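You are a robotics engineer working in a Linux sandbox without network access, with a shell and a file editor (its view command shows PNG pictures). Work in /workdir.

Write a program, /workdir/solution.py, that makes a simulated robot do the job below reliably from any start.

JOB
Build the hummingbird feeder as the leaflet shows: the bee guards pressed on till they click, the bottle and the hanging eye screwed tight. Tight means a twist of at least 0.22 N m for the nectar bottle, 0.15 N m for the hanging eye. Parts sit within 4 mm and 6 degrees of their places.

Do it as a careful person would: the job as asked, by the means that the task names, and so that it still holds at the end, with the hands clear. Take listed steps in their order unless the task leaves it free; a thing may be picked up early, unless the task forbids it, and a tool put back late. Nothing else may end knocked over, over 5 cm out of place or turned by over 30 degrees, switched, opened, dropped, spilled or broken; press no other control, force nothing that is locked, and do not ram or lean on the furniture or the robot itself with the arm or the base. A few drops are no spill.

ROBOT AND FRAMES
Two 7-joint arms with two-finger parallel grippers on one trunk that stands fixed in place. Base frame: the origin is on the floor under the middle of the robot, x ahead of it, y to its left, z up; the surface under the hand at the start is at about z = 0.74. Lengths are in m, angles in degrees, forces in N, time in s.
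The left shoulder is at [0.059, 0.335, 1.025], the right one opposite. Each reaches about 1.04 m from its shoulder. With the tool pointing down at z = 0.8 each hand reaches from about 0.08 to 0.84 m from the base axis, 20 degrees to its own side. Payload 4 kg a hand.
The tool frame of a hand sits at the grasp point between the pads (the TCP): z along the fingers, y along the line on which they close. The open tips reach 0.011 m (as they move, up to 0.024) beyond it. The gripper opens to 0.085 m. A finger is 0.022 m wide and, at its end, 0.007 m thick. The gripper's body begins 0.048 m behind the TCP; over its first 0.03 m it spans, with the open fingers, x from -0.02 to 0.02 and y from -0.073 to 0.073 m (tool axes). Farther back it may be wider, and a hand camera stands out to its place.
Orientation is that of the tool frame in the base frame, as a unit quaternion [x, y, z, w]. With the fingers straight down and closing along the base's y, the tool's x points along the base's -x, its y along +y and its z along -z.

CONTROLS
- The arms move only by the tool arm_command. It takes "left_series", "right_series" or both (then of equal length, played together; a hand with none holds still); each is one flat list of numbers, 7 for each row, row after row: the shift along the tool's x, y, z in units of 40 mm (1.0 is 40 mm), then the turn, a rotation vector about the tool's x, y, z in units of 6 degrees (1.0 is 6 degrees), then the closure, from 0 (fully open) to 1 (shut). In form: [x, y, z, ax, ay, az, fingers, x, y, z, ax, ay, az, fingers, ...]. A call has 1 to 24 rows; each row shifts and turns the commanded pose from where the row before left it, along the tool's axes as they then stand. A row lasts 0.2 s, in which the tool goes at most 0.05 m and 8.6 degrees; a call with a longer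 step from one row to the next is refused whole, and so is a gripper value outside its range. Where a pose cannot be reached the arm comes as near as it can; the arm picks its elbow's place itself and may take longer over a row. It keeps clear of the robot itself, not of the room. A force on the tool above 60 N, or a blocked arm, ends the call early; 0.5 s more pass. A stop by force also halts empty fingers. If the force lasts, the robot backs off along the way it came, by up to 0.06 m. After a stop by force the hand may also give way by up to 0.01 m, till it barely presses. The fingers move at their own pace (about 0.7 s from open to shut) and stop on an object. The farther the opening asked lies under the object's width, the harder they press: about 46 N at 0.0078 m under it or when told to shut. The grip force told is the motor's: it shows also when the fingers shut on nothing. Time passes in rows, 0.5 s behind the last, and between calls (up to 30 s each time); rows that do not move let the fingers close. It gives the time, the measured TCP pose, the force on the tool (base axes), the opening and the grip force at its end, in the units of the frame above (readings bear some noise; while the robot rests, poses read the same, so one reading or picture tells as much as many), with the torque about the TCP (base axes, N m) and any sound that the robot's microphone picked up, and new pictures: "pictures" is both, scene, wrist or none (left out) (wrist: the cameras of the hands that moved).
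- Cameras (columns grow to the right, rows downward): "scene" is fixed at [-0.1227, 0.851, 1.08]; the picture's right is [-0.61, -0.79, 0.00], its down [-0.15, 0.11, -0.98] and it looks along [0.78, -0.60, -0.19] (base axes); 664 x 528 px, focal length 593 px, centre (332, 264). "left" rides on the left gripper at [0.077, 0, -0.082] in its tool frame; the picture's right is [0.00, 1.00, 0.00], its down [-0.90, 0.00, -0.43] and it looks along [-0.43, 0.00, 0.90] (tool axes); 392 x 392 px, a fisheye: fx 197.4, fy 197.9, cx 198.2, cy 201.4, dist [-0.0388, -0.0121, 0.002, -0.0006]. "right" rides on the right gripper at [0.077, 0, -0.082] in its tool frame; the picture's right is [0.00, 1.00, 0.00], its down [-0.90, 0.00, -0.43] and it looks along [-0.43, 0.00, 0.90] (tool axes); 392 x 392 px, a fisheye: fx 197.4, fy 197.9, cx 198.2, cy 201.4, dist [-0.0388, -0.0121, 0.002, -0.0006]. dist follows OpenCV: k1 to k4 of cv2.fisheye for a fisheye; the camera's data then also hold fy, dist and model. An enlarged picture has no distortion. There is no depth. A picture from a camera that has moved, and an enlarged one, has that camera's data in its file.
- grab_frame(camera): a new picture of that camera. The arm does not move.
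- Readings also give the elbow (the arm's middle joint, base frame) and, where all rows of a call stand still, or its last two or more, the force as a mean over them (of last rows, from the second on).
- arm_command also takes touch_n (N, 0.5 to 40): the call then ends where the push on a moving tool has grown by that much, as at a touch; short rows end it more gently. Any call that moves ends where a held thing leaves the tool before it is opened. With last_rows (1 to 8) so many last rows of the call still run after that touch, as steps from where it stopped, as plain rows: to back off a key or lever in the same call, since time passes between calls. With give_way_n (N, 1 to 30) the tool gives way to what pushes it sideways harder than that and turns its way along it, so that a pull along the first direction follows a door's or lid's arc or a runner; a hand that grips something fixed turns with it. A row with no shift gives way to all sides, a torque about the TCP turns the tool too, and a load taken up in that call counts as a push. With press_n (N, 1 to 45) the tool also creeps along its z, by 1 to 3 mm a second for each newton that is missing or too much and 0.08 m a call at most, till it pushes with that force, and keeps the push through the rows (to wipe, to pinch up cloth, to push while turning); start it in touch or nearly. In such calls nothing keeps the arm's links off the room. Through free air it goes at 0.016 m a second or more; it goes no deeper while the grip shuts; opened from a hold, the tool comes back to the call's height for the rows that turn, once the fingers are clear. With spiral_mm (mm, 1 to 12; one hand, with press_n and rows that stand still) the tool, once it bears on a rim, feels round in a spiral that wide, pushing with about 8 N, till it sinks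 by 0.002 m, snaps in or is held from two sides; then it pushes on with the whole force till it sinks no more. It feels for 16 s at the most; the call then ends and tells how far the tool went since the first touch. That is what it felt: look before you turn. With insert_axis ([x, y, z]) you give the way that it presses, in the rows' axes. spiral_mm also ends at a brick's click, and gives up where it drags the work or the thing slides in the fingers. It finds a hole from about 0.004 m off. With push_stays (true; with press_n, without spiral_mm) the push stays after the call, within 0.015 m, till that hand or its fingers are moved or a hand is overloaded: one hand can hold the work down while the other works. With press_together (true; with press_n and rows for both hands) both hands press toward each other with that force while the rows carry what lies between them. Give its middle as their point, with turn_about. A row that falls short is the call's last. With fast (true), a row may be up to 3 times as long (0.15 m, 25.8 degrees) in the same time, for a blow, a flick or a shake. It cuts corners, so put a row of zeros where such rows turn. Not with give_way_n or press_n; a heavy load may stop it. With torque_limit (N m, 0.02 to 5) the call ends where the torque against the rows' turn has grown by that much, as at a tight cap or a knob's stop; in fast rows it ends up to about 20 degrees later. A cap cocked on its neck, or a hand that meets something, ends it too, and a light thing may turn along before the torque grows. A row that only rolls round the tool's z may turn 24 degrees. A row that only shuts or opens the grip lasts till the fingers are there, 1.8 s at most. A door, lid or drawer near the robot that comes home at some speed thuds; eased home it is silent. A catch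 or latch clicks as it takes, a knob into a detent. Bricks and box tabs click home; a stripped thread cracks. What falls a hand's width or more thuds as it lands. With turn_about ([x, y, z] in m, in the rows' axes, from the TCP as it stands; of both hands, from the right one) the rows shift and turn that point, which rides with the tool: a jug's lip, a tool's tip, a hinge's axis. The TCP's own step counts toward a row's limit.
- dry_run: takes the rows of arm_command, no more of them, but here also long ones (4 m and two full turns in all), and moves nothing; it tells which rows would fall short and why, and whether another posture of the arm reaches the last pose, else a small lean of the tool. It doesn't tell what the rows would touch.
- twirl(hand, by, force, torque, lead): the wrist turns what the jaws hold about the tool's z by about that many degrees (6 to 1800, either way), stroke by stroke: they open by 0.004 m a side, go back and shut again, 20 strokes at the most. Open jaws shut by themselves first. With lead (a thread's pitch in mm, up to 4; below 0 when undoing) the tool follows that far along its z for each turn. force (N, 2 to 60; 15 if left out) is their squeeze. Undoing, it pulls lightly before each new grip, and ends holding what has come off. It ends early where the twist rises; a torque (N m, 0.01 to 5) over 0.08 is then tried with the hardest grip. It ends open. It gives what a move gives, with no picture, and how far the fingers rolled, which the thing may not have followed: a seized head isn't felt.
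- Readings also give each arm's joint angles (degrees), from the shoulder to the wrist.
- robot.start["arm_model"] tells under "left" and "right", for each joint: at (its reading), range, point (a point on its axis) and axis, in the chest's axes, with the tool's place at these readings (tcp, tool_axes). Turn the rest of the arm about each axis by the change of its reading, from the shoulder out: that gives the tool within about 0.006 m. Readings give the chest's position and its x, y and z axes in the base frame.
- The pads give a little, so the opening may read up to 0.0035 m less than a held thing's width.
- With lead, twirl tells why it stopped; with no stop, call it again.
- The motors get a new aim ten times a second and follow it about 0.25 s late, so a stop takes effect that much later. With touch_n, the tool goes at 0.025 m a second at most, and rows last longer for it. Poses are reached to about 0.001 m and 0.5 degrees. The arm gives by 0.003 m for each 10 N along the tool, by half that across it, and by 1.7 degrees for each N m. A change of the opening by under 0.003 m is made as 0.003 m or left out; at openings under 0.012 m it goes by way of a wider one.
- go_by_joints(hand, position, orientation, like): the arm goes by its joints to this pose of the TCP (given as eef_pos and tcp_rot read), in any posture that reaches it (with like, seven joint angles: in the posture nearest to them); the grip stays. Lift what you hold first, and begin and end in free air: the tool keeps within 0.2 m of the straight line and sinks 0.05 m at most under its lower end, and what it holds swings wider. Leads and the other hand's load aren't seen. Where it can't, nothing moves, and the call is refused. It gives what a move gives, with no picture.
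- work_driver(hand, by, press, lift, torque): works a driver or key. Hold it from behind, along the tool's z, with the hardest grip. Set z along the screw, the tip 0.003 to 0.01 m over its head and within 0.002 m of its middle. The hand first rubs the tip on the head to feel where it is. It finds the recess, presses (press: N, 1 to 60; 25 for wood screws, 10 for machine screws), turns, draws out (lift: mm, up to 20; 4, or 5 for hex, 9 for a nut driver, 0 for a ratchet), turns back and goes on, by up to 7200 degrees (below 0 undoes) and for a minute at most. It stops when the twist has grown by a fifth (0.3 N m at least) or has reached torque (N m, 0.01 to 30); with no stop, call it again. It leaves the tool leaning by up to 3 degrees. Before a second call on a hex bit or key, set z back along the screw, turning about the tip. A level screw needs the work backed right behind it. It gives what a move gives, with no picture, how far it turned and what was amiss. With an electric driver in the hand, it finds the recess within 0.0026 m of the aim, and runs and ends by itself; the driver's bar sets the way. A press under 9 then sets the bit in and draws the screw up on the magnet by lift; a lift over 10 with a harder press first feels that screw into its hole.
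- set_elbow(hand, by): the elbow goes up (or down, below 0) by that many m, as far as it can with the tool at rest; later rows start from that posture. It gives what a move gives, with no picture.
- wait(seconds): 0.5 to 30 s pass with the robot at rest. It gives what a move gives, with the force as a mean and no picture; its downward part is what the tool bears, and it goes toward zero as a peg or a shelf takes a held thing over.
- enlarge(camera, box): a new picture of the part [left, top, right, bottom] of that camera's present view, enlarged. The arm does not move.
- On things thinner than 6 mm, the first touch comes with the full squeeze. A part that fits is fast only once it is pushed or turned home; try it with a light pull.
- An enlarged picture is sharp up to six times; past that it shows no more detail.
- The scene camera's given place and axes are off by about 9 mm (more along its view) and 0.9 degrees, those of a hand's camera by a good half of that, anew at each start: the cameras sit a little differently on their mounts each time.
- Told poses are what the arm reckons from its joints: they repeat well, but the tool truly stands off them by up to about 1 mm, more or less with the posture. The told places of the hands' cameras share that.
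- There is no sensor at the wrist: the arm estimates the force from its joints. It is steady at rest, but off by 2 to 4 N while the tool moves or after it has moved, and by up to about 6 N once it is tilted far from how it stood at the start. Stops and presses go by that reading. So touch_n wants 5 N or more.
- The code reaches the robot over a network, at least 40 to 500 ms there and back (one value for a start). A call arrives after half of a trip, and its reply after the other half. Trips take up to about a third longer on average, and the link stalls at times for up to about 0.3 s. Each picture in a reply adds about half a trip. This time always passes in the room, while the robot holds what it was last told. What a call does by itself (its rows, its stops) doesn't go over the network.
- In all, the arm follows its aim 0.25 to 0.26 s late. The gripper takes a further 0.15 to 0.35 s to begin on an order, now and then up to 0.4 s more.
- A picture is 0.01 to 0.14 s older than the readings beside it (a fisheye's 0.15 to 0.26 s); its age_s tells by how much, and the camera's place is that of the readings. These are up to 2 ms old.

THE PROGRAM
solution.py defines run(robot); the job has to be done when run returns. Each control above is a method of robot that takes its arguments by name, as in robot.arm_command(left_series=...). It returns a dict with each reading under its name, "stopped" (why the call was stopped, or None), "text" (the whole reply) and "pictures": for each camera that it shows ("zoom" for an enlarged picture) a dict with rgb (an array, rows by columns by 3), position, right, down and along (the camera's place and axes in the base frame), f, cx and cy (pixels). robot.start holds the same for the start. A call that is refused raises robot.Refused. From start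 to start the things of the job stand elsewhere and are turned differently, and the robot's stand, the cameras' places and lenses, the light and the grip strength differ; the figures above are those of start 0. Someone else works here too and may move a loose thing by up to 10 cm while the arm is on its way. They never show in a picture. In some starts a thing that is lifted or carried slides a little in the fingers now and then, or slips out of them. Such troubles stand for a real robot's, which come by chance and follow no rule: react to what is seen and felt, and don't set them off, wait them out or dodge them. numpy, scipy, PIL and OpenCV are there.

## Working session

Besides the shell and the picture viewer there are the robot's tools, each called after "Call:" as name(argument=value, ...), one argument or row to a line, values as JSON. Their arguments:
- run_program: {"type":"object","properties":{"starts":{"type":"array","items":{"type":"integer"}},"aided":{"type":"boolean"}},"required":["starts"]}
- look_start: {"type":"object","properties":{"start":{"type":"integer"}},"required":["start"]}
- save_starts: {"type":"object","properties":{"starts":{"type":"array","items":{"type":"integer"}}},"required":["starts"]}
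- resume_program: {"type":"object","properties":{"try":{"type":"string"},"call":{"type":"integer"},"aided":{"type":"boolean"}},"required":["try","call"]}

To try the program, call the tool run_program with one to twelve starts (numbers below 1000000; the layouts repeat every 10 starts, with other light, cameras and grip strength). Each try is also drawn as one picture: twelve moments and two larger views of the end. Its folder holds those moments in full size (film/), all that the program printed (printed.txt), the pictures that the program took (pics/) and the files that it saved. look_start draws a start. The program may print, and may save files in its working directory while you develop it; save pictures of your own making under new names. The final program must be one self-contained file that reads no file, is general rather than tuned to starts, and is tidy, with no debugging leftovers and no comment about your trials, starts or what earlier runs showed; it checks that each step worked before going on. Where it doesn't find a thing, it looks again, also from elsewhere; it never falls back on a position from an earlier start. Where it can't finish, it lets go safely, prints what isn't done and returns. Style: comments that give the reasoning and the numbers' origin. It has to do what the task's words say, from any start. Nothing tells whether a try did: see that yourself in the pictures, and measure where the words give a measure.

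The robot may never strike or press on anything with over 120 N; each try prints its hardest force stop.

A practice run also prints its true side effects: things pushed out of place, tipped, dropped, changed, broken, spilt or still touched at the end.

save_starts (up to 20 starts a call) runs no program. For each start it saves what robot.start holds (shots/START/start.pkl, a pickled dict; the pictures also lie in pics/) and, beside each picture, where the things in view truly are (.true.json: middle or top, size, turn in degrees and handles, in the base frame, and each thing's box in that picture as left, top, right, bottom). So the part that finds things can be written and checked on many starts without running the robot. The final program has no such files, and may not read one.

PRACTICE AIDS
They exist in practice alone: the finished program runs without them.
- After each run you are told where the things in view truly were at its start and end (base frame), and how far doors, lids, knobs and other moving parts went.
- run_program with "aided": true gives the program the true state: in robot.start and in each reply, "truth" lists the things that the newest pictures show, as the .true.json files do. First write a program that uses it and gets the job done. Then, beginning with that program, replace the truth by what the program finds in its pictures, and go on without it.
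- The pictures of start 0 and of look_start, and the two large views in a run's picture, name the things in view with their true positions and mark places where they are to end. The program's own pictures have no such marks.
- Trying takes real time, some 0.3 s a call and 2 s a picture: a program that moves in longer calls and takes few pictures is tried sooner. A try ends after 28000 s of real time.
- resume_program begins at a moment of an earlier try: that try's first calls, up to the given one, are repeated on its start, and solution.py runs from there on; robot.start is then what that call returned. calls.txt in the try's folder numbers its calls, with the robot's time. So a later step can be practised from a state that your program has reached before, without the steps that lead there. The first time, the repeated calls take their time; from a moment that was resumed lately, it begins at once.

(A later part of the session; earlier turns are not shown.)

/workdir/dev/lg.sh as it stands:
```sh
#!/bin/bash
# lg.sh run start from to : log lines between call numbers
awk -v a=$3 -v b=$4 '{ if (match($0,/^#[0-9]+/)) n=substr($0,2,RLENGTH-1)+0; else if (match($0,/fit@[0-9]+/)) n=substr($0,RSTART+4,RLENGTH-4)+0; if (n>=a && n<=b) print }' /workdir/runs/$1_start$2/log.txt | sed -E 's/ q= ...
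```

```bash
cd /workdir; grep "PARTS\|!!!" runs/028_start136/log.txt | cut -c1-330; dev/lg.sh 028 136 55 66 170 | grep -v "^#"; dev/lg.sh 028 136 228 236 170| grep -v "^#"; dev/lg.sh 028 136 344 352 170| grep -v "^#"; dev/lg.sh 028 136 540 575 170 | cut -c1-150
```

```text
   PARTS 18 gas(549,282) bot(530,-41/90) moa(542,56) gua(695,21) gua(659,-14) gua(556,-134) eye(743,-67/105) gua(682,26) gua(647,-10) flo(529,-209) flo(923,-181) flo(763,-165) gua(701,-222) gua(655,-229) flo(629,-381) flo(553,-311) rin(706,502)
!!! [101] perch ring: the bee guard is not where it was seen
   PARTS 17 gas(549,282) bot(530,-41/90) moa(542,56) gua(655,305) gua(659,-14) gua(556,-134) eye(754,-73/105) gua(647,-10) flo(529,-209) gua(701,-222) gua(655,-229) flo(629,-381) flo(553,-311) rin(706,502) flo(937,-195) flo(773,-173)
!!! [336] flower: the flower is not where it was seen
   PARTS 18 bot(530,-41/90) moa(540,58) gua(655,304) gua(659,-14) gua(556,-134) eye(754,-73/105) gua(647,-10) gua(700,-225) gua(655,-229) flo(862,-80/60) flo(933,-194)
!!! [502] bee guard: the bee guard is not where it was seen
   PARTS 16 bot(530,-41/90) moa(540,53) eye(754,-73/105) gua(700,-225) gua(655,-229)
!!! [828] hanging eye: it has slid in the fingers
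   PARTS 16 eye(625,335)
!!! [1040] The feeder is built.
   fit@55 identify GUARD s=0.94 n=176 c=693.9,21.3,747.5 lean=0 yaw=0.0 moved=-1.5,-0.1,0.0
   plan l bee guard at 694,21,747 style=(28, 0, 0) side=-30 cost=1.62 -> table 655,305,740
   plan l bee guard at 682,26,747 style=(28, 0, 0) side=30 cost=1.13 -> table 595,365,740
   fit@230 locate RING s=1.00 n=199 c=672.8,134.6,754.5 lean=0 yaw=-11.8 moved=-0.2,0.8,0.0 fish
   fit@231 check FLOWER s=0.86 n=228 c=696.7,174.5,777.0 lean=0 yaw=60.2 moved=1.5,0.7,0.0
=== fit_flower after call 231 at 326 s
   plan r flower at 923,-186,747 style=(36, 0, 0) side=-8 cost=2.65 -> table 655,-115,740
!!! [336] flower: the flower is not where it was seen
=== fit_guard after call 349 at 498 s
   plan l bee guard at 647,-10,747 style=(28, 0, 0) side=0 cost=0.65 -> seat 636,115,784
!!! [502] bee guard: the bee guard is not where it was seen
#540 [795] take>pick_up>close>feel l n=13 p=610.9,405.3,762.8 yaw=-39 tilt=57.1 F=1.7,1.8,3.0 Tz=-0.25 w=47.9 gf=0  
#541 [797] take>pick_up>close>grip l n=1 p=610.8,405.3,762.8 yaw=-39 tilt=57.1 F=1.7,1.8,3.1 Tz=-0.21 w=30.0 gf=20  
#543 [803] set_down>GO l n=24 p=621.9,414.4,790.0 yaw=100 tilt=-47.7 F=1.1,0.2,3.0 Tz=-0.04 w=30.0 gf=19  
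#544 [805] set_down>feel l n=5 p=621.5,414.7,775.5 yaw=100 tilt=-48.1 F=1.6,-0.2,2.6 Tz=-0.05 w=30.0 gf=19 TOUCH 
#545 [806] set_down>let_go>relax l n=1 p=621.1,415.6,775.6 yaw=100 tilt=-48.1 F=2.4,0.0,1.9 Tz=-0.11 w=30.0 gf=19  
#546 [807] set_down>let_go>grip l n=1 p=621.1,415.6,775.6 yaw=100 tilt=-48.1 F=2.3,0.3,1.7 Tz=-0.10 w=47.9 gf=0  
#547 [809] set_down>let_go>glide l n=2 p=615.5,450.2,807.0 yaw=100 tilt=-48.1 F=1.9,0.4,2.9 Tz=-0.09 w=47.9 gf=0  
   plan l hanging eye at 625,395,761 style=(0, 0, 0) side=10 cost=1.26 -> seat 686,132,911
#549 [813] take>GO l n=16 p=625.4,394.3,842.4 yaw=10 tilt=0.1 F=-1.7,0.2,2.0 Tz=-0.02 w=23.9 gf=0  
   fit@551 identify EYE s=0.26 n=302 c=612.7,400.3,747.4 lean=105 yaw=-15.4 moved=32.9,-0.2,0.0
   fit@551 identify EYE s=0.74 n=238 c=626.0,395.3,761.5 lean=0 yaw=-77.1 moved=-0.6,-1.0,0.0
   plan l hanging eye at 626,395,761 style=(0, 0, 0) side=13 cost=0.86 -> seat 686,132,911
#552 [816] take>pick_up>close>GO l n=2 p=625.9,395.8,842.3 yaw=13 tilt=0.1 F=-1.3,0.8,2.3 Tz=-0.01 w=23.9 gf=0  
#553 [819] take>pick_up>close>feel l n=13 p=625.2,395.1,782.5 yaw=13 tilt=-0.2 F=-0.2,1.2,3.1 Tz=0.03 w=23.9 gf=0  
#554 [820] take>pick_up>close>grip l n=1 p=625.5,395.4,783.1 yaw=13 tilt=-0.2 F=-0.9,1.4,2.3 Tz=0.01 w=6.1 gf=39  
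#556 [826] line_up>GO l n=24 p=699.7,159.8,981.0 yaw=-147 tilt=-0.0 F=-1.1,1.6,2.5 Tz=-0.08 w=6.1 gf=39  
#557 [828] line_up>GO l n=4 p=705.6,138.6,974.2 yaw=-162 tilt=-0.0 F=-0.9,0.7,1.9 Tz=-0.03 w=6.1 gf=40  
   fit@558 locate RING s=0.99 n=558 c=685.0,129.1,754.5 lean=0 yaw=-42.8 moved=0.0,-1.9,0.0
   fit@559 line_up EYE s=0.35 n=196 c=705.3,138.3,952.6 lean=0 yaw=109.9 moved=0.2,-0.2,0.0
!!! [828] hanging eye: it has slid in the fingers
#561 [834] recover>free>set_down>GO l n=22 p=624.8,335.5,797.4 yaw=-20 tilt=-0.2 F=-1.0,1.1,1.7 Tz=-0.02 w=6.1 gf=40  
#562 [837] recover>free>set_down>feel l n=5 p=624.5,335.3,783.0 yaw=-20 tilt=-0.2 F=-1.8,0.3,3.5 Tz=0.11 w=6.1 gf=40 TOUCH 
#563 [838] recover>free>set_down>let_go>relax l n=1 p=624.5,335.3,783.0 yaw=-20 tilt=-0.2 F=-1.7,0.3,3.3 Tz=0.09 w=6.1 gf=40  
#564 [839] recover>free>set_down>let_go>grip l n=1 p=624.5,335.3,783.0 yaw=-20 tilt=-0.2 F=-1.5,0.2,3.1 Tz=0.08 w=23.9 gf=0  
#565 [840] recover>free>set_down>let_go>glide l n=2 p=624.9,335.0,823.5 yaw=-20 tilt=-0.1 F=-1.1,0.4,1.7 Tz=-0.08 w=23.9 gf=0  
#567 [843] recover>overlook>GO l n=9 p=613.8,166.3,941.9 yaw=-17 tilt=44.7 F=0.9,1.6,2.3 Tz=-0.25 w=23.9 gf=0  
#568 [845] recover>overlook>grip l n=1 p=614.0,166.4,941.8 yaw=-17 tilt=44.7 F=0.9,1.5,2.3 Tz=-0.27 w=85.1 gf=0  
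   fit@569 locate RING s=0.99 n=561 c=685.0,130.8,754.5 lean=0 yaw=-42.6 moved=-0.0,1.7,0.0
   PARTS 16 eye(625,335)
=== fit_eye after call 571 at 845 s
   plan l hanging eye at 625,335,761 style=(0, 0, 0) side=-20 cost=1.44 -> seat 686,132,911
#573 [851] take>GO l n=8 p=624.9,335.8,842.3 yaw=-20 tilt=0.5 F=-1.0,1.0,1.1 Tz=0.01 w=23.9 gf=0  
   fit@575 identify EYE s=0.28 n=305 c=615.7,346.2,747.4 lean=105 yaw=-44.2 moved=31.4,-5.7,0.0
   fit@575 identify EYE s=0.67 n=223 c=624.9,335.4,761.5 lean=0 yaw=70.6 moved=-0.9,-0.1,0.0
   plan l hanging eye at 625,335,761 style=(0, 0, 1) side=-19 cost=0.88 -> seat 686,132,911
```

```bash
cd /workdir; grep "PARTS\|!!!" runs/028_start138/log.txt | cut -c1-330; dev/lg.sh 028 138 52 70 170 | cut -c1-150;  dev/lg.sh 028 138 234 241 170 | grep -v "^#"; echo;  grep "PARTS\|!!!" runs/028_start134/log.txt | cut -c1-330; dev/lg.sh 028 134 296 318 170 | cut -c1-150
```

```text
   PARTS 16 flo(541,120) gas(554,389) eye(690,-166/105) flo(568,52) bot(750,-3/90) flo(762,-165) moa(586,-167) gua(507,-210) gua(719,-248) gua(640,-263) gua(562,-297) flo(655,-415) gua(816,-327) flo(878,-252) rin(717,416)
!!! [98] perch ring: the fingers missed the perch ring
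   PARTS 17 flo(541,120) gas(554,389) eye(690,-166/105) flo(568,52) bot(750,-3/90) flo(762,-165) moa(586,-167) gua(507,-210) gua(719,-248) gua(640,-263) gua(562,-297) flo(655,-415) gua(816,-327) flo(878,-252) rin(715,415) rin(784,473)
!!! [114] perch ring: the perch ring is not where it was seen
   PARTS 17 flo(568,52) flo(541,120) gas(554,389) gua(717,-246) eye(689,-167/105) flo(762,-165) bot(751,-4/90) moa(583,-166) gua(505,-210) gua(639,-262) gua(562,-298) flo(459,-272) flo(655,-415) gua(816,-327) flo(875,-250) rin(783,473)
!!! [360] flower: the flower is not where it was seen
   PARTS 16 gua(717,-246) eye(689,-167/105) flo(762,-165) bot(751,-4/90) moa(583,-166) gua(505,-210) gua(639,-262) gua(562,-298) flo(655,-415) gua(816,-327) flo(875,-250)
!!! [1204] The feeder is built.
#53 [90] take>GO l n=10 p=627.5,454.6,827.6 yaw=68 tilt=-0.2 F=1.0,-1.0,0.0 Tz=-0.07 w=22.1 gf=0  
   fit@55 identify RING s=0.92 n=320 c=715.3,414.9,746.5 lean=0 yaw=-22.3 moved=-1.9,-1.6,0.0 fish
   plan l perch ring at 715,415,746 style=(0, 0, 0) side=68 cost=0.25 -> seat 713,182,748
#56 [92] take>pick_up>close>GO l n=2 p=624.6,451.0,827.8 yaw=67 tilt=0.4 F=0.0,-0.4,0.7 Tz=-0.05 w=22.1 gf=0  
#57 [96] take>pick_up>close>feel l n=13 p=624.5,452.2,767.4 yaw=68 tilt=-0.3 F=0.6,-0.2,0.3 Tz=0.08 w=22.1 gf=0  
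#58 [98] take>pick_up>close>grip l n=1 p=624.6,452.2,767.9 yaw=68 tilt=-0.3 F=0.6,-0.2,0.3 Tz=0.08 w=0.0 gf=37  
!!! [98] perch ring: the fingers missed the perch ring
#59 [99] recover>free>let_go>relax l n=1 p=624.6,452.2,767.8 yaw=68 tilt=-0.3 F=0.5,-0.2,0.3 Tz=0.08 w=0.0 gf=38  
#60 [100] recover>free>let_go>grip l n=1 p=624.6,452.2,767.9 yaw=68 tilt=-0.3 F=0.6,-0.2,0.3 Tz=0.07 w=22.1 gf=0  
#61 [102] recover>free>let_go>glide l n=2 p=625.2,452.2,808.6 yaw=68 tilt=-0.1 F=-0.2,0.4,0.4 Tz=0.07 w=22.1 gf=0  
#63 [105] recover>overlook>GO l n=11 p=593.2,445.4,932.2 yaw=12 tilt=24.5 F=0.3,-1.9,-0.1 Tz=0.15 w=22.1 gf=0  
#64 [107] recover>overlook>grip l n=1 p=593.4,445.7,932.4 yaw=12 tilt=24.5 F=0.3,-1.8,-0.1 Tz=0.15 w=84.7 gf=0  
   PARTS 17 flo(541,120) gas(554,389) eye(690,-166/105) flo(568,52) bot(750,-3/90) flo(762,-165) moa(586,-167) gua(507,-210) gua(719,-248) gua(640,-26
=== fit_ring after call 66 at 107 s
   plan l perch ring at 715,415,746 style=(0, 0, 1) side=-40 cost=0.90 -> seat 713,182,748
#68 [114] take>GO l n=10 p=652.1,340.3,827.5 yaw=-40 tilt=0.1 F=1.6,0.8,-0.8 Tz=-0.13 w=22.1 gf=0  
   fit@70 identify RING s=0.04 n=293 c=725.4,438.9,746.5 lean=0 yaw=-45.9 moved=10.1,23.9,0.0 fish
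   fit@70 fit_askew RING s=0.90 n=291 c=783.6,474.7,745.1 lean=0 yaw=-22.4 moved=0.3,1.1,-1.9 fish
   fit@70 fit_askew RING s=0.90 n=290 c=783.6,474.7,745.1 lean=0 yaw=-22.4 moved=0.2,1.1,-1.9 fish
   fit@70 fit_askew RING s=0.90 n=292 c=783.6,474.7,745.1 lean=0 yaw=-22.4 moved=0.3,1.1,-1.9 fish
   fit@70 fit_askew RING s=0.90 n=291 c=783.6,474.7,745.1 lean=0 yaw=-22.4 moved=0.3,1.1,-1.9 fish
!!! [114] perch ring: the perch ring is not where it was seen
   fit@237 locate RING s=0.98 n=175 c=684.6,189.0,754.5 lean=0 yaw=-131.0 moved=-0.1,0.6,0.0 fish
   fit@238 check FLOWER s=0.89 n=225 c=707.7,149.2,777.0 lean=0 yaw=-58.9 moved=-0.6,-0.4,0.0
=== fit_flower after call 238 at 353 s
   plan l flower at 459,-272,747 style=(28, 0, 0) side=-103 cost=0.65 -> seat 729,199,770

   PARTS 16 gas(503,443) bot(484,155/90) gua(595,227) flo(535,248) gua(688,79) flo(746,84) moa(652,-74) gua(719,-68) eye(546,26/105) flo(689,10) flo(609,59) flo(519,-116) gua(864,-48) gua(787,-54) rin(706,550)
!!! [413] bee guard: the fingers missed the bee guard
   PARTS 16 bot(484,155/90) moa(652,-74) eye(546,26/105) gua(864,-48) gua(875,-80)
!!! [437] bee guard: stopped in row 6 (left hand): the held thing left the tool; the commanded pose is now the measured one
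   PARTS 16 bot(484,154/90) moa(652,-75) eye(544,25/105) gua(876,-80) gua(788,38)
!!! [615] nectar bottle: stopped in row 8 (left hand): the held thing left the tool; the commanded pose is now the measured one
   PARTS 16 moa(652,-75) eye(544,25/105) bot(660,479)
!!! [1063] The feeder is built.
#297 [407] take>GO l n=11 p=779.8,-50.8,827.0 yaw=-30 tilt=35.7 F=-2.4,-2.3,0.5 Tz=0.32 w=30.0 gf=0  
   fit@299 identify GUARD s=0.96 n=168 c=787.4,-55.2,747.5 lean=0 yaw=0.0 moved=0.3,-0.8,0.0
   plan l bee guard at 787,-55,747 style=(36, 0, 0) side=-30 cost=0.40 -> seat 677,210,784
#300 [411] take>pick_up>close>feel l n=12 p=781.1,-51.7,769.1 yaw=-30 tilt=36.1 F=-1.0,-1.0,1.7 Tz=0.20 w=30.0 gf=0  
#301 [413] take>pick_up>close>grip l n=1 p=780.8,-51.7,769.0 yaw=-30 tilt=36.4 F=-0.8,-0.6,1.2 Tz=0.15 w=0.0 gf=34  
!!! [413] bee guard: the fingers missed the bee guard
#302 [414] recover>free>let_go>relax l n=1 p=780.8,-51.7,768.8 yaw=-30 tilt=36.4 F=-0.8,-0.6,1.2 Tz=0.15 w=0.0 gf=33  
#303 [416] recover>free>let_go>grip l n=1 p=781.1,-51.9,769.3 yaw=-30 tilt=36.4 F=-0.5,-0.4,0.4 Tz=0.14 w=30.0 gf=0  
#304 [418] recover>free>let_go>glide l n=2 p=781.3,-52.4,808.3 yaw=-30 tilt=36.4 F=-1.9,-1.2,1.6 Tz=0.18 w=30.0 gf=0  
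#306 [420] recover>overlook>GO l n=9 p=685.5,-71.6,910.0 yaw=12 tilt=45.0 F=-1.0,-1.0,0.1 Tz=0.20 w=30.0 gf=0  
#307 [423] recover>overlook>grip l n=1 p=685.7,-71.4,909.7 yaw=12 tilt=45.0 F=-1.0,-1.0,0.1 Tz=0.21 w=84.8 gf=0  
   PARTS 16 bot(484,155/90) moa(652,-74) eye(546,26/105) gua(864,-48) gua(875,-80)
=== fit_guard after call 309 at 423 s
   plan l bee guard at 864,-48,747 style=(36, 0, 1) side=-45 cost=2.09 -> seat 677,210,784
#311 [428] take>GO l n=12 p=860.1,-41.8,829.6 yaw=-45 tilt=36.2 F=-2.4,-0.7,0.1 Tz=0.27 w=30.0 gf=0  
   fit@313 identify GUARD s=0.96 n=164 c=865.2,-49.4,747.5 lean=0 yaw=0.0 moved=0.7,-1.2,0.0
   plan l bee guard at 865,-49,747 style=(36, 0, 1) side=-45 cost=2.39 -> seat 677,210,784
#314 [433] take>pick_up>close>feel l n=13 p=859.7,-43.8,768.7 yaw=-45 tilt=36.2 F=-1.1,0.4,1.3 Tz=0.15 w=30.0 gf=0  
#315 [435] take>pick_up>close>grip l n=1 p=859.7,-43.8,769.0 yaw=-45 tilt=36.3 F=-0.9,0.4,1.6 Tz=0.14 w=15.1 gf=42  
#317 [437] line_up>GO l n=13 p=788.2,43.6,834.3 yaw=-31 tilt=34.5 F=-2.5,-2.3,0.2 Tz=0.47 w=0.0 gf=33  ['stopped in row 6 (left hand): the held thing 
!!! [437] bee guard: stopped in row 6 (left hand): the held thing left the tool; the commanded pose is now the measured one
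#318 [438] recover>free>let_go>relax l n=1 p=788.4,43.9,834.4 yaw=-31 tilt=34.4 F=-1.7,-2.4,-0.1 Tz=0.44 w=0.0 gf=33  
```

```bash
cd /workdir; ls; ls src dev | head -100; wc -l src/*; cat dev/build.sh
```

```text
__pycache__
bak
dev
fits.pkl
log.txt
mont.py
pics
runs
shots
solution.py
src
start0
truth.py
dev:
b_gas.py
b_res.py
b_res2.py
b_unw.py
build.sh
chaos.py
chaos2.py
core0.py
data.py
ed.py
exp1.py
exp2.py
exp3.py
exp4.py
exp5.py
exp6.py
exp7.py
explib.py
explib2.py
explib3.py
fk.py
gas.py
lg.py
lg.sh
lg2.py
mk.sh
mkres.py
mock.py
mounts2.pkl
mounts3.pkl
probe1.py
probe2.py
rf.py
shapefit.py
slips.py
st.py
stats.py
suffix.py
t_bias.py
t_bot.py
t_cal.py
t_cal2.py
t_det.py
t_det2.py
t_fl.py
t_map.py
t_neck.py
t_plan.py
t_post.py
t_post2.py
t_ring.py
t_sh.py
t_sh2.py
t_state.py
t_yaw.py
tight.py
tr.sh
vt.py
yaws.py

src:
1_base.py
2_shapes.py
3_vision.py
4_room.py
5_arm.py
6_plan.py
7_job.py
   118 src/1_base.py
   136 src/2_shapes.py
   341 src/3_vision.py
   356 src/4_room.py
   239 src/5_arm.py
   321 src/6_plan.py
   807 src/7_job.py
  2318 total
#!/bin/bash
cd /workdir; cat src/[1-7]_*.py > solution.py; [ "$1" != final ] && cat dev/suffix.py $2 >> solution.py; python3 -m py_compile solution.py && wc -l solution.py
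```

```bash
cd /workdir; cat src/1_base* src/2_shapes*
```

```text
"""Builds the hummingbird feeder in the leaflet's order.

The hand cameras find each part by its colour and fit its outline to it. The
part in the fingers and the place it goes to are measured in the same picture,
and every step is checked by eye or by feel before the next one begins.
Lengths are in m and angles in degrees, unless marked as mm.
"""
from contextlib import suppress
from dataclasses import dataclass, field
from functools import cached_property, lru_cache
from itertools import product

import cv2
import numpy as np
from scipy.spatial.transform import Rotation

MM = 1e-3
UP = np.array([0.0, 0.0, 1.0])
FLAT = np.array([1.0, 1.0, 0.0])


class Trouble(Exception):
    """A step did not go as planned; the job looks again and retries it."""


# A picture that makes no sense to the measuring code is a failed step like any other.
FAILURES = (Trouble, ValueError, ArithmeticError, LookupError, AttributeError, TypeError, cv2.error)


# ---------------------------------------------------------------- geometry

def spin(vector):
    """Rotation matrix of a rotation vector in degrees."""
    return cv2.Rodrigues(np.radians(np.asarray(vector, float)))[0]


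def turn_of(R):
    """Rotation vector of a rotation matrix, in degrees."""
    return np.degrees(Rotation.from_matrix(R).as_rotvec())


def level(azimuth):
    """The level unit vector with that azimuth."""
    return np.array([np.cos(np.radians(azimuth)), np.sin(np.radians(azimuth)), 0.0])


def azimuth(vector):
    return np.degrees(np.arctan2(vector[1], vector[0]))


def nearest(angle, to, period=360):
    """The angle plus that multiple of the period which brings it nearest to another."""
    return to + (angle - to + period / 2) % period - period / 2


def aim(side, tilt=0):
    """Tool axes with the camera towards the azimuth side and the fingers tilted that way from straight down."""
    return spin(UP * side) @ spin((0, -tilt, 0)) @ np.diag([1.0, -1.0, -1.0])


def swing(start, end):
    """The smallest rotation that takes one direction into another, as a rotation vector."""
    pivot = np.cross(start, end)
    sine = np.linalg.norm(pivot)
    return pivot * np.degrees(np.arctan2(sine, start @ end)) / max(sine, 1e-9)


def apart(a, b):
    """Distance as seen from above."""
    return float(np.hypot(a[0] - b[0], a[1] - b[1]))


def ramp(value, low, high):
    return np.clip((value - low) / (high - low), 0, 1)


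@dataclass
class Pose:
    p: np.ndarray
    R: np.ndarray = field(default_factory=lambda: np.eye(3))

    def __matmul__(self, other):
        return Pose(self.p + self.R @ other.p, self.R @ other.R)

    def __add__(self, shift):
        return Pose(self.p + shift, self.R)

    def __call__(self, points):
        return np.asarray(points) @ self.R.T + self.p

    def inverse(self):
        return Pose(-self.R.T @ self.p, self.R.T)

    def nudged(self, step):
        """Shifted by step[:3] and turned about its own origin by step[3:6], both in base axes."""
        return Pose(self.p + step[:3], spin(step[3:6]) @ self.R)

    def turned(self, vector, about):
        """Turned by that rotation vector about a point, both in the base frame."""
        return Pose(about + spin(vector) @ (self.p - about), spin(vector) @ self.R)

    def near(self, other, distance, angle):
        return np.linalg.norm(self.p - other.p) < distance and np.linalg.norm(turn_of(self.R.T @ other.R)) < angle

    @property
    def axis(self):
        return self.R[:, 2]

    @property
    def lean(self):
        """Angle between its z and the vertical."""
        return float(np.degrees(np.arccos(np.clip(self.R[2, 2], -1, 1))))

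    @property
    def yaw(self):
        return azimuth(self.R[:, 0])


# ------------------------------------------------------------------ shapes
# Sizes in mm, measured on close pictures of the parts. A part's frame has its
# origin in the middle of its foot and z along its axis, as it sits on the feeder.

def lathe(profile, at=(0, 0), sides=24):
    """Corners of a convex turned solid; the profile holds (radius, height) pairs."""
    angles = np.arange(sides) * 2 * np.pi / sides
    return np.array([[at[0] + r * np.cos(a), at[1] + r * np.sin(a), z]
                     for r, z in profile for a in angles]) * MM


def hoop(section, sides=32):
    """A ring with that cross-section, cut into convex wedges."""
    rims = lathe(section, sides=sides).reshape(len(section), sides, 3)
    return [np.vstack([rims[:, k - 1], rims[:, k]]) for k in range(sides)]


def box(xs, ys, zs):
    return np.array([[x, y, z] for x in xs for y in ys for z in zs]) * MM


def tube(radius, middle, height):
    """Cross-section of a round tube, for hoop()."""
    return [(middle + radius * np.cos(a), height + radius * np.sin(a)) for a in np.arange(12) * np.pi / 6]


def fives(radius):
    """Five places on a circle, the first one on the x axis."""
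    return [radius * level(72 * k)[:2] for k in range(5)]


@dataclass(eq=False)
class Shape:
    solids: dict                                  # colour -> convex solids of that colour
    creases: list = field(default_factory=list)   # (x, y, z, radius): rims that show only by their shading
    period: float = 0                             # it looks the same after this turn; 0 if it is round

    @cached_property
    def pieces(self):
        return [solid for solids in self.solids.values() for solid in solids]

    @cached_property
    def corners(self):
        return np.vstack(self.pieces)

    @cached_property
    def middle(self):
        heights = self.corners[:, 2] if self.solids else np.array(self.creases)[:, 2] * MM
        return UP * (heights.min() + heights.max()) / 2

    @cached_property
    def radius(self):
        return float(np.linalg.norm(self.corners - self.middle, axis=1).max())

    @property
    def turns(self):
        """The turns about its axis that a search has to try."""
        return np.arange(-0.5, 0.5, 1 / 12) * self.period if self.period else (0,)

    def resting(self, middle, floor, lean=0, yaw=0):
        """Its pose on a floor of that height, with its middle over that point and its axis leaning towards the yaw."""
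        return self.lying_as(spin(UP * yaw) @ spin((0, lean, 0)), middle, floor)

    def lying_as(self, R, middle, floor):
        return Pose((middle - R @ self.middle) * FLAT + UP * (floor - (self.corners @ R[2]).min()), R)


def moved(solid, vector, at=(0, 0, 0)):
    return Pose(np.array(at) * MM, spin(vector))(solid)


TABLE = 0.74
DECK, DECK_RADIUS, BASE_RADIUS, POST_CIRCLE, RING_RADIUS = 0.030, 0.066, 0.074, 0.046, 0.102

# What the parts go over, with heights counted from the table.
POST = Shape({}, [(0, 0, 54, 3.0), (0, 0, 52.7, 3.9)])
NECK = Shape({}, [(0, 0, 50, 11.6), (0, 0, 50, 8.8)])
STUD = Shape({'yellow': [lathe([(3, 171), (3, 180), (2.4, 181)], sides=16)]})
POSTS = Shape({}, [(*at, 54, 3.0) for at in fives(46)] + NECK.creases, 72)

BASE = Shape({'red': [lathe([(72, 0), (73.9, 4), (73.9, 8)], sides=64), lathe([(13, 30), (13, 50)]),
                      lathe([(66, 8), (66, 26), (65, 29), (62, 30)], sides=64)]
              + [lathe([(4, 30), (4, 54)], at, 12) for at in fives(46)]},
             POSTS.creases, 72)
RING = Shape({'green': [lathe([(73, 0), (73, 13)], sides=48)]
              + hoop([(95.35, 7.3), (101.7, 7.3), (101.7, 11.3), (95.35, 11.3)], 40)
              + [moved(box((70, 97), (-4.3, 4.3), (7.4, 10.6)), UP * 72 * k) for k in range(5)]}, period=72)
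GASKET = Shape({'black': hoop([(13.8, 0), (19.9, 0), (19.9, 6), (13.8, 6)])})
FLOWER = Shape({'white': [lathe([(9.6, 0), (9.6, 10)]), lathe([(15.4, 10.2), (12, 14)], sides=40)]
                + [lathe([(8.7, 11.15), (8.7, 14)], at) for at in fives(7.57)]}, [(0, 0, 14, 4.4)], 72)
DOME = lathe([(7.6, 0), (7.6, 10.3), (7.1, 12), (4.3, 14), (1.5, 15)])
GUARD = Shape({'yellow': [DOME], 'shade': [DOME]})   # its glossy rim loses its colour, but not its edge
GUARDS = Shape({'yellow': [moved(DOME, (0, 0, 0), (*at, 44.5)) for at in fives(46)]}, period=72)   # on their posts
CAP = Shape({'red': [lathe([(18, 115)], sides=32)]})   # all that shows clearly of a standing bottle
COLLAR = lathe([(21.2, 0), (21.2, 15)])
WALL = lathe([(12.7, 15.8), (29, 43.6), (29, 107.6), (27, 112), (20.5, 115)], sides=32)
BOTTLE = Shape({'red': [COLLAR], 'clear': [COLLAR, WALL * [28 / 29, 28 / 29, 1]], 'shade': [COLLAR, WALL],
                'yellow': [lathe([(3, 115), (3, 145)], sides=12)]})
MOAT = Shape({'red': [lathe([(25, 0), (26.8, 20)], sides=40)]}, [(0, 0, 20, 23.65), (0, 0, 20, 7.95), (0, 0, 20, 3.6)])
NUT = lathe([(10.6, 0), (10.6, 9.3), (3, 14.6)])
LOOP = [moved(wedge, (0, 90, 0), (0, 0, 28)) for wedge in hoop(tube(2.6, 12.35, 0), 24)]
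EYE = Shape({'yellow': [NUT] + LOOP, 'shade': [NUT]}, period=180)
CROWN = Shape({'yellow': [lathe([(10.4, 9.3), (3, 14.6)])] + LOOP}, period=180)   # in the moat, its side mirrors the red


def fingertip(opening):
    """How far the tips stand beyond the TCP; the fingers swing on links 57 mm long."""
    return np.sqrt(0.05715 ** 2 - (min(opening, 0.086) / 2 - 0.0049) ** 2) - 0.0326


def hand_boxes(opening):
    """The fingers, their links and the palm at that opening, as (x, y, z) ranges in mm in the tool's frame."""
    y, z = opening / 2 / MM, fingertip(opening) / MM
    finger = [((-11, 11), (y + 0.5, y + 7.5), (z - 38, z)),
              ((-13.5, 13.5), (y + 7, y + 14), (z - 40, z - 13)),
              ((-19.5, 19.5), (y + 2, y + 31), (-50, z - 38))]
    wide = 64 + y / 4.7
    return (finger + [(xs, (-ys[1], -ys[0]), zs) for xs, ys, zs in finger]
            + [((-20, 20), (-wide, wide), (-95, -48)), ((-37, 37), (-43, 43), (-145, -78))])


# Out of the camera's sight: the camera with its bracket, the plug opposite, and the wrist.
WRIST_BOXES = [((55, 99), (-22, 22), (-110, -66)), ((-66, -30), (-25, 25), (-140, -85)),
               ((30, 87), (-45, 45), (-185, -110)), ((-48, 48), (-48, 48), (-340, -145))]


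@lru_cache
def hand_points(opening_mm):
    """Points about 8 mm apart on the surface of the hand and wrist, in the tool's frame."""
    clouds = []
    for ranges in hand_boxes(opening_mm * MM) + WRIST_BOXES:
        grid = np.stack(np.meshgrid(*[np.linspace(a, b, 2 + int((b - a) / 9)) for a, b in ranges]), -1).reshape(-1, 3)
        clouds.append(grid[np.any((grid == grid.min(axis=0)) | (grid == grid.max(axis=0)), axis=1)])
    return np.vstack(clouds) * MM
```

```bash
cd /workdir; cat src/3_vision*
```

```text
# ------------------------------------------------------------------ vision

class View:
    """One picture of a hand camera, with the camera's place and colours corrected."""
    WOOD = np.array([155, 125, 77])   # the table as an average camera shows it

    def __init__(self, picture, tool, opening, mount, gains=1):
        self.picture, self.tool, self.opening = picture, tool, opening
        self.size = np.array(picture['rgb'].shape[1::-1])
        self.focal = np.array([picture['f'], picture.get('fy', picture['f'])])
        self.middle = np.array([picture['cx'], picture['cy']])
        self.lens = picture['dist'] if picture.get('model') == 'fisheye' else None
        self.mount(mount)
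        self.smooth = cv2.GaussianBlur(np.float32(picture['rgb'] * gains), (0, 0), 0.8)
        # Ratios of the channels hardly change in the hand's shadow. The 4 keeps noise in the dark small.
        log = np.log(self.smooth + 4)
        self.redness = log[..., 0] - log[..., 1]
        self.yellowness = log[..., 1] - log[..., 2]
        self.tints = {}

    def mount(self, error):
        """Corrects the told place of the camera by a shift and a turn in the tool's axes."""
        told = np.array([self.picture[name] for name in ('right', 'down', 'along')])
        self.eye = self.picture['position'] + self.tool.R @ error[:3]
        self.axes = told @ spin(self.tool.R @ error[3:]).T

    def balance(self):
        """The gains that take out the camera's colour cast. Most of the table ahead of the hand is bare wood."""
        ahead = np.stack(np.meshgrid(np.linspace(0.04, 0.3, 40), np.linspace(-0.2, 0.2, 40), [0]), -1).reshape(-1, 3)
        return self.WOOD / np.median(pick(self.smooth, self.project(self.tool.p * FLAT + UP * TABLE + ahead)), axis=0)

    @cached_property
    def hidden(self):
        """Mask of what the hand covers, and of the dark corners round a fisheye picture."""
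        mask = self.paint([box(*ranges) for ranges in hand_boxes(self.opening)], self.tool, 1)
        if self.lens is not None:
            columns, rows = np.meshgrid(*map(np.arange, self.size))
            mask[np.hypot(columns - self.middle[0], rows - self.middle[1]) > 1.03 * self.focal[0]] = 1
        return mask

    def project(self, points):
        d = (np.asarray(points) - self.eye) @ self.axes.T
        if self.lens is None:
            return d[..., :2] / np.maximum(d[..., 2:], 0.005) * self.focal + self.middle
        side = np.linalg.norm(d[..., :2], axis=-1, keepdims=True) + 1e-12
        angle = np.arctan2(side, d[..., 2:])
        bent = angle * np.polyval([*self.lens[::-1], 1], angle ** 2)
        return d[..., :2] / side * bent * self.focal + self.middle

    def meet(self, pixel, height):
        """Where the ray through that pixel reaches that height."""
        flat = (np.asarray(pixel, float) - self.middle) / self.focal
        if self.lens is not None:
            flat = cv2.fisheye.undistortPoints(flat.reshape(1, 1, 2), np.eye(3), np.array(self.lens))[0, 0]
        ray = flat @ self.axes[:2] + self.axes[2]
        return self.eye + ray * (height - self.eye[2]) / min(ray[2], -1e-3)

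    def scale(self, point):
        """Pixels per metre at that point."""
        step = self.project([point, point + self.axes[0] * MM, point + self.axes[1] * MM])
        return float(np.linalg.norm(step[1:] - step[0], axis=1).mean() / MM)

    def tint(self, colour):
        """How well each pixel fits that colour: about 0 on wood, about 1 on the part."""
        if colour not in self.tints:
            # (redness, yellowness): wood (0.21, 0.48), white (0.05, 0.1), red (over 0.8, 0.05),
            # yellow and brass (0.3, over 1), green (under -0.2, 0.4), the bottle's wall (0.3, 0.15).
            a, b, rgb = self.redness, self.yellowness, self.smooth
            tint = {
                'red': lambda: (a - 0.4 * b - 0.15) / 0.5,
                'yellow': lambda: (b + 1.5 * np.minimum(a, 0) - 0.58) / 0.5,
                'green': lambda: (0.15 - a) / 0.35,
                'white': lambda: (0.44 - np.hypot(a - 0.05, b - 0.08)) / 0.3 * ramp(rgb[..., 2], 25, 45),
                'black': lambda: np.log(100 / (rgb[..., 0] + 8)) / 0.7,
                'clear': lambda: (0.42 - b) / 0.2,
                'wood': lambda: (0.24 - np.hypot(a - 0.22, (b - 0.52) * 0.8)) / 0.1,
                'shade': lambda: np.log(rgb @ [0.5, 1, 1] + 50) / 0.1,
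            }[colour]().astype(np.float32)
            self.tints[colour] = tint if colour in ('shade', 'black') else np.clip(tint, -0.2, 1.6)
        return self.tints[colour]

    def patches(self, colour):
        """Masks of the connected patches that are clearly of that colour."""
        a, b = self.redness, self.yellowness
        mask = {
            'red': lambda: self.tint('red') > 0.7,
            'yellow': lambda: self.tint('yellow') > 0.5,
            'green': lambda: (a < -0.02) & (b > 0.25),
            'white': lambda: (self.tint('white') > 0.85) & (a < 0.15) & (self.smooth[..., 0] > 60),
            'black': lambda: (self.tint('black') > 0.6) & (np.abs(a) < 0.25) & (b < 0.36),
            'clear': lambda: (b < 0.3) & (a > 0.14) & (a < 0.7),
        }[colour]() & (self.hidden == 0)
        mask = mask.astype(np.uint8)
        if colour == 'clear':   # the blurred rim of every red thing has this colour too
            mask = cv2.morphologyEx(mask, cv2.MORPH_OPEN, np.ones((4, 4), np.uint8))
        return split(mask)

    def paint(self, solids, pose, grow=0):
        """Mask of the solids at that pose, grown by so many pixels."""
        mask = np.zeros(self.size[::-1], np.uint8)
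        for solid in solids:
            hull = cv2.convexHull(np.clip(self.project(pose(solid)) * 16, -1e5, 1e5).astype(np.int32))
            cv2.fillConvexPoly(mask, hull, 1, shift=4)
        return cv2.dilate(mask, np.ones((2 * grow + 1,) * 2, np.uint8)) if grow else mask

    def hide(self, shape, pose):
        """Leaves a part in the fingers out of all later searches in this picture."""
        own = np.any([self.tint(colour) > 0.3 for colour in shape.solids], axis=0)
        self.hidden |= cv2.dilate(self.paint(shape.pieces, pose, 3) & own, np.ones((5, 5), np.uint8))

    def sees(self, pixels):
        """Whether these pixels lie in the picture and are not hidden by the hand."""
        inside = np.all((pixels > 2) & (pixels < self.size - 3), axis=-1)
        return inside & (pick(self.hidden, pixels) == 0)


def split(mask):
    """The connected patches of a mask, without the specks."""
    count, labels, stats, _ = cv2.connectedComponentsWithStats(cv2.dilate(np.uint8(mask), np.ones((3, 3), np.uint8)))
    return [(labels == k) & (mask > 0) for k in range(1, count) if stats[k, cv2.CC_STAT_AREA] >= 45]


def centre_of(mask):
    return np.argwhere(mask).mean(axis=0)[::-1]


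def pick(image, pixels):
    """The image's values at the nearest pixels."""
    column = np.clip(np.rint(pixels[..., 0]).astype(int), 0, image.shape[1] - 1)
    row = np.clip(np.rint(pixels[..., 1]).astype(int), 0, image.shape[0] - 1)
    return image[row, column]


@dataclass
class Contour:
    colour: str
    points: np.ndarray     # in the part's frame
    pixels: np.ndarray
    normals: np.ndarray    # in the picture, pointing out of the part

    def __getitem__(self, keep):
        return Contour(self.colour, self.points[keep], self.pixels[keep], self.normals[keep])


def outline(view, shape, pose, spacing=4.0):
    """The visible silhouette of each colour of the shape, and its creases, as points about so many pixels apart."""
    groups = [(colour, solids, True) for colour, solids in shape.solids.items()]
    if shape.creases:
        groups.append(('shade', [lathe([(r, z)], (x, y), 32) for x, y, z, r in shape.creases], False))
    contours = []
    for colour, solids, merge in groups:
        ends = []
        for solid in solids:
            order = cv2.convexHull(view.project(pose(solid)).astype(np.float32), returnPoints=False)[:, 0]
            ends.append(np.stack([solid[order], solid[np.roll(order, -1)]], axis=1))
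        ends = np.concatenate(ends)
        sides = np.diff(view.project(pose(ends)), axis=1)[:, 0]
        length = np.clip(np.linalg.norm(sides, axis=1), 1e-6, 500)
        run = np.cumsum(length)
        along = np.arange(spacing / 2, run[-1], spacing)
        side = np.searchsorted(run, along)
        share = ((run[side] - along) / length[side])[:, None]
        points = ends[side, 0] * share + ends[side, 1] * (1 - share)
        normals = sides[side, ::-1] * [1, -1] / length[side, None]
        contour = Contour(colour, points, view.project(pose(points)), normals)
        keep = view.sees(contour.pixels)
        if merge and len(solids) > 1:
            keep &= pick(view.paint(solids, pose), contour.pixels + 1.6 * normals) == 0
        if keep.any():
            contours.append(contour[keep])
    return contours


def drop(view, contour, pixels, gap):
    """How clearly the contour's colour ends at these pixels, from 0 to 1; a crease counts either way round."""
    tint, step = view.tint(contour.colour), gap * contour.normals[:, None]
    change = pick(tint, pixels - step) - pick(tint, pixels + step)
    return np.clip(np.abs(change) if contour.colour == 'shade' else change, 0, 1)


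def slide(view, contours, reach):
    """The shift in the picture, up to so many pixels, at which the contours fit best, and how well."""
    every = max(1, sum(len(c.pixels) for c in contours) // 150)
    thin = [c[::every] for c in contours]
    shift = np.zeros(2)
    while True:   # from coarse to fine
        gap = max(1.2, reach / 10)
        steps = np.arange(-int(reach / gap), int(reach / gap) + 1) * gap
        shifts = np.stack(np.meshgrid(steps, steps), axis=-1).reshape(-1, 2)
        score = np.concatenate([drop(view, c, c.pixels[:, None] + shift + shifts, max(gap, 1.5)) for c in thin]).mean(0)
        best = np.argmax(score - 0.02 * np.linalg.norm(shifts, axis=1) / max(reach, 1))
        shift, reach = shift + shifts[best], 2 * gap
        if gap < 1.6:
            return shift, score[best]


def find_edges(view, contour, reach):
    """For each contour point: how far along its normal the nearest clear edge lies, and how clear it is."""
    steps = np.arange(-np.ceil(reach) - 2, np.ceil(reach) + 3)
    where = (contour.pixels[:, None] + steps[:, None] * contour.normals[:, None]).astype(np.float32)
    profile = cv2.remap(view.tint(contour.colour), where[..., 0], where[..., 1], cv2.INTER_LINEAR,
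                        borderMode=cv2.BORDER_REPLICATE)
    fall, steps = profile[:, :-2] - profile[:, 2:], steps[1:-1]
    if contour.colour == 'shade':
        fall = np.abs(fall)
    peak = (fall[:, 1:-1] >= fall[:, :-2]) & (fall[:, 1:-1] >= fall[:, 2:])
    merit = peak * np.sqrt(np.maximum(fall[:, 1:-1], 0)) * np.exp(-0.5 * (steps[1:-1] / reach) ** 2)
    best = 1 + np.argmax(merit, axis=1)
    left, top, right = (fall[np.arange(len(fall)), best + k] for k in (-1, 0, 1))
    offset = steps[best] + np.clip(0.5 * (right - left) / np.maximum(2 * top - left - right, 1e-3), -1, 1)
    return offset, ramp(top, 0.12, 0.45) * (top >= np.maximum(left, right))


@dataclass
class Edges:
    """Edges found in one view, with the points of the shape that they belong to."""
    view: View
    points: np.ndarray
    pixels: np.ndarray
    normals: np.ndarray
    weight: np.ndarray

    def miss(self, pose):
        """Pixels by which each edge lies outside the shape at that pose."""
        return np.sum((self.pixels - self.view.project(pose(self.points))) * self.normals, axis=1)


def gather(view, contours, found):
    """Joins the contours with the (offset, weight) found for each."""
    return Edges(view, np.concatenate([c.points for c in contours]),
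                 np.concatenate([c.pixels + offset[:, None] * c.normals for c, (offset, _) in zip(contours, found)]),
                 np.concatenate([c.normals for c in contours]), np.concatenate([weight for _, weight in found]))


def settle(miss, weight, spread, start, tolerance):
    """Robust least squares: the values near zero, within their spreads, for which miss(values) is least.

    Neighbouring edge points err together, so all of them count as 25 readings good to half a pixel.
    """
    values, free = np.array(start, float), np.flatnonzero(spread)
    base = miss(values)
    slopes = np.stack([(miss(values + 0.01 * spread * (np.arange(len(spread)) == k)) - base) / 0.01
                       for k in free], axis=1)
    change = np.zeros(len(free))
    for round_ in range(5):
        left = base + slopes @ change
        trust = weight / (1 + (left / (tolerance * (3 if round_ < 2 else 1))) ** 2) ** 2 * 100 / len(weight)
        change = np.linalg.solve(slopes.T @ (slopes * trust[:, None]) + np.eye(len(free)),
                                 -slopes.T @ (base * trust) - values[free] / spread[free])
    values[free] += change * spread[free]
    return values


@dataclass
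class Fit:
    pose: Pose
    support: float = 0.0   # share of the visible outline on which an edge was found
    seen: int = 0          # points of the outline that are in view
    edges: Edges = None


def fit(view, shape, guess, reach, turns=(0,), spread=None):
    """Fits the shape to the picture, up to reach from the guess and trying these turns.

    spread tells how freely it may shift and turn (base axes). By default it keeps its height and lean.
    """
    if spread is None:
        spread = [0.02, 0.02, 0, 0, 0, 15 if shape.period or guess.lean > 20 else 0]
    spread = np.append(spread, 0.7)   # last: pixels by which blur fattens the whole outline
    scale = view.scale(guess(shape.middle))
    tried = []
    for turn in turns:
        pose = guess.turned((guess.axis if shape is RING else UP) * turn, guess(shape.middle))
        contours = outline(view, shape, pose, 6.0)
        if contours:
            shift, score = slide(view, contours, reach * scale)
            if len(turns) > 1:   # the true turn may lie between two that are tried, so its far ends get some leeway
                gap = np.radians(turns[1] - turns[0]) / 4 * np.ptp(np.vstack([c.pixels for c in contours]), axis=0).max()
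                score += np.concatenate([drop(view, c, c.pixels[:, None] + shift, max(gap, 1.5)) for c in contours]).mean()
            tried.append((shift, score, pose, contours))
    if not tried:
        return Fit(guess)
    shift, _, start, contours = max(tried, key=lambda entry: entry[1])
    edges = gather(view, contours, [(c.normals @ shift, np.ones(len(c.pixels))) for c in contours])
    values = np.zeros(7)
    # A part that may turn can be off by some degrees yet, which moves its far ends most.
    first = 2.5 + (0.07 * np.ptp(edges.pixels, axis=0).max() / 2 if spread[3:6].any() else 0)
    for search in (None, first, (first + 2) / 2, 2.0):
        if search:
            contours = outline(view, shape, start.nudged(values))
            if not contours:
                return Fit(guess)
            edges = gather(view, contours, [find_edges(view, c, search) for c in contours])
        values = settle(lambda v: edges.miss(start.nudged(v)) - v[6], edges.weight, spread, values,
                        search / 2 if search else 100)
    pose = start.nudged(values)
    close = np.abs(edges.miss(pose) - values[6]) < max(1.2, 0.35 * MM * scale)
    return Fit(pose, float(np.mean(close * edges.weight)), len(close), edges)


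def fit_askew(view, place):
    """Fits the perch ring near that place at any lean. Its rim runs round the largest green patch there."""
    patches = [patch for patch in view.patches('green') if apart(view.meet(centre_of(patch), TABLE), place) < 0.12]
    if not patches:
        return Fit(None)
    pixels = cv2.convexHull(cv2.findNonZero(np.uint8(max(patches, key=np.sum))))[:, 0]
    rim = np.array([view.meet(pixel, TABLE + 0.02) for pixel in pixels])
    rays, spread, fits = rim - view.eye, np.array([0.03, 0.03, 0.03, 30, 30, 0]), []
    for side in range(0, 360, 90):   # a circle looks the same at two leans, so it starts from several
        start, values = Pose((rim.min(axis=0) + rim.max(axis=0)) / 2, spin(level(side) * 20)), np.zeros(6)

        def miss(values):
            pose = start.nudged(values)
            hits = view.eye + rays * ((pose.p - view.eye) @ pose.axis / (rays @ pose.axis))[:, None]
            return (np.linalg.norm(hits - pose.p, axis=1) - RING_RADIUS) / MM

        for tolerance in (100, 30, 10, 3, 1, 1):
            values = settle(miss, np.ones(len(rays)), spread, values, tolerance)
        guess = start.nudged(values) @ Pose(-UP * 0.0093)   # the rim lies that high over its foot
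        if guess.lean < 60 and 0 < guess.p[2] - TABLE + 0.005 < 0.12:
            fits.append(fit(view, RING, guess, 0.004, RING.turns, [0.005, 0.005, 0.005, 4, 4, 10]))
    return max(fits, key=lambda found: found.support, default=Fit(None))


def calibrate(sightings, pose, mount):
    """The camera's mount error and the part's pose that explain the edges in all views of one upright part."""
    # The mounts are off by some 5 mm and half a degree; the part stands on the table.
    spread = np.array([0.006] * 3 + [0.7] * 3 + [0.02, 0.02, 0, 0, 0, 10, 0.7])

    def miss(values):
        for edges in sightings:
            edges.view.mount(values[:6])
        return np.concatenate([edges.miss(pose.nudged(values[6:12])) - values[12] for edges in sightings])

    weight = np.concatenate([edges.weight for edges in sightings]) * len(sightings)
    values = np.append(mount, np.zeros(7))
    for tolerance in (100, 3, 1):
        values = settle(miss, weight, spread, values, tolerance)
    return values[:6], pose.nudged(values[6:12]), float(np.median(np.abs(miss(values))))
```

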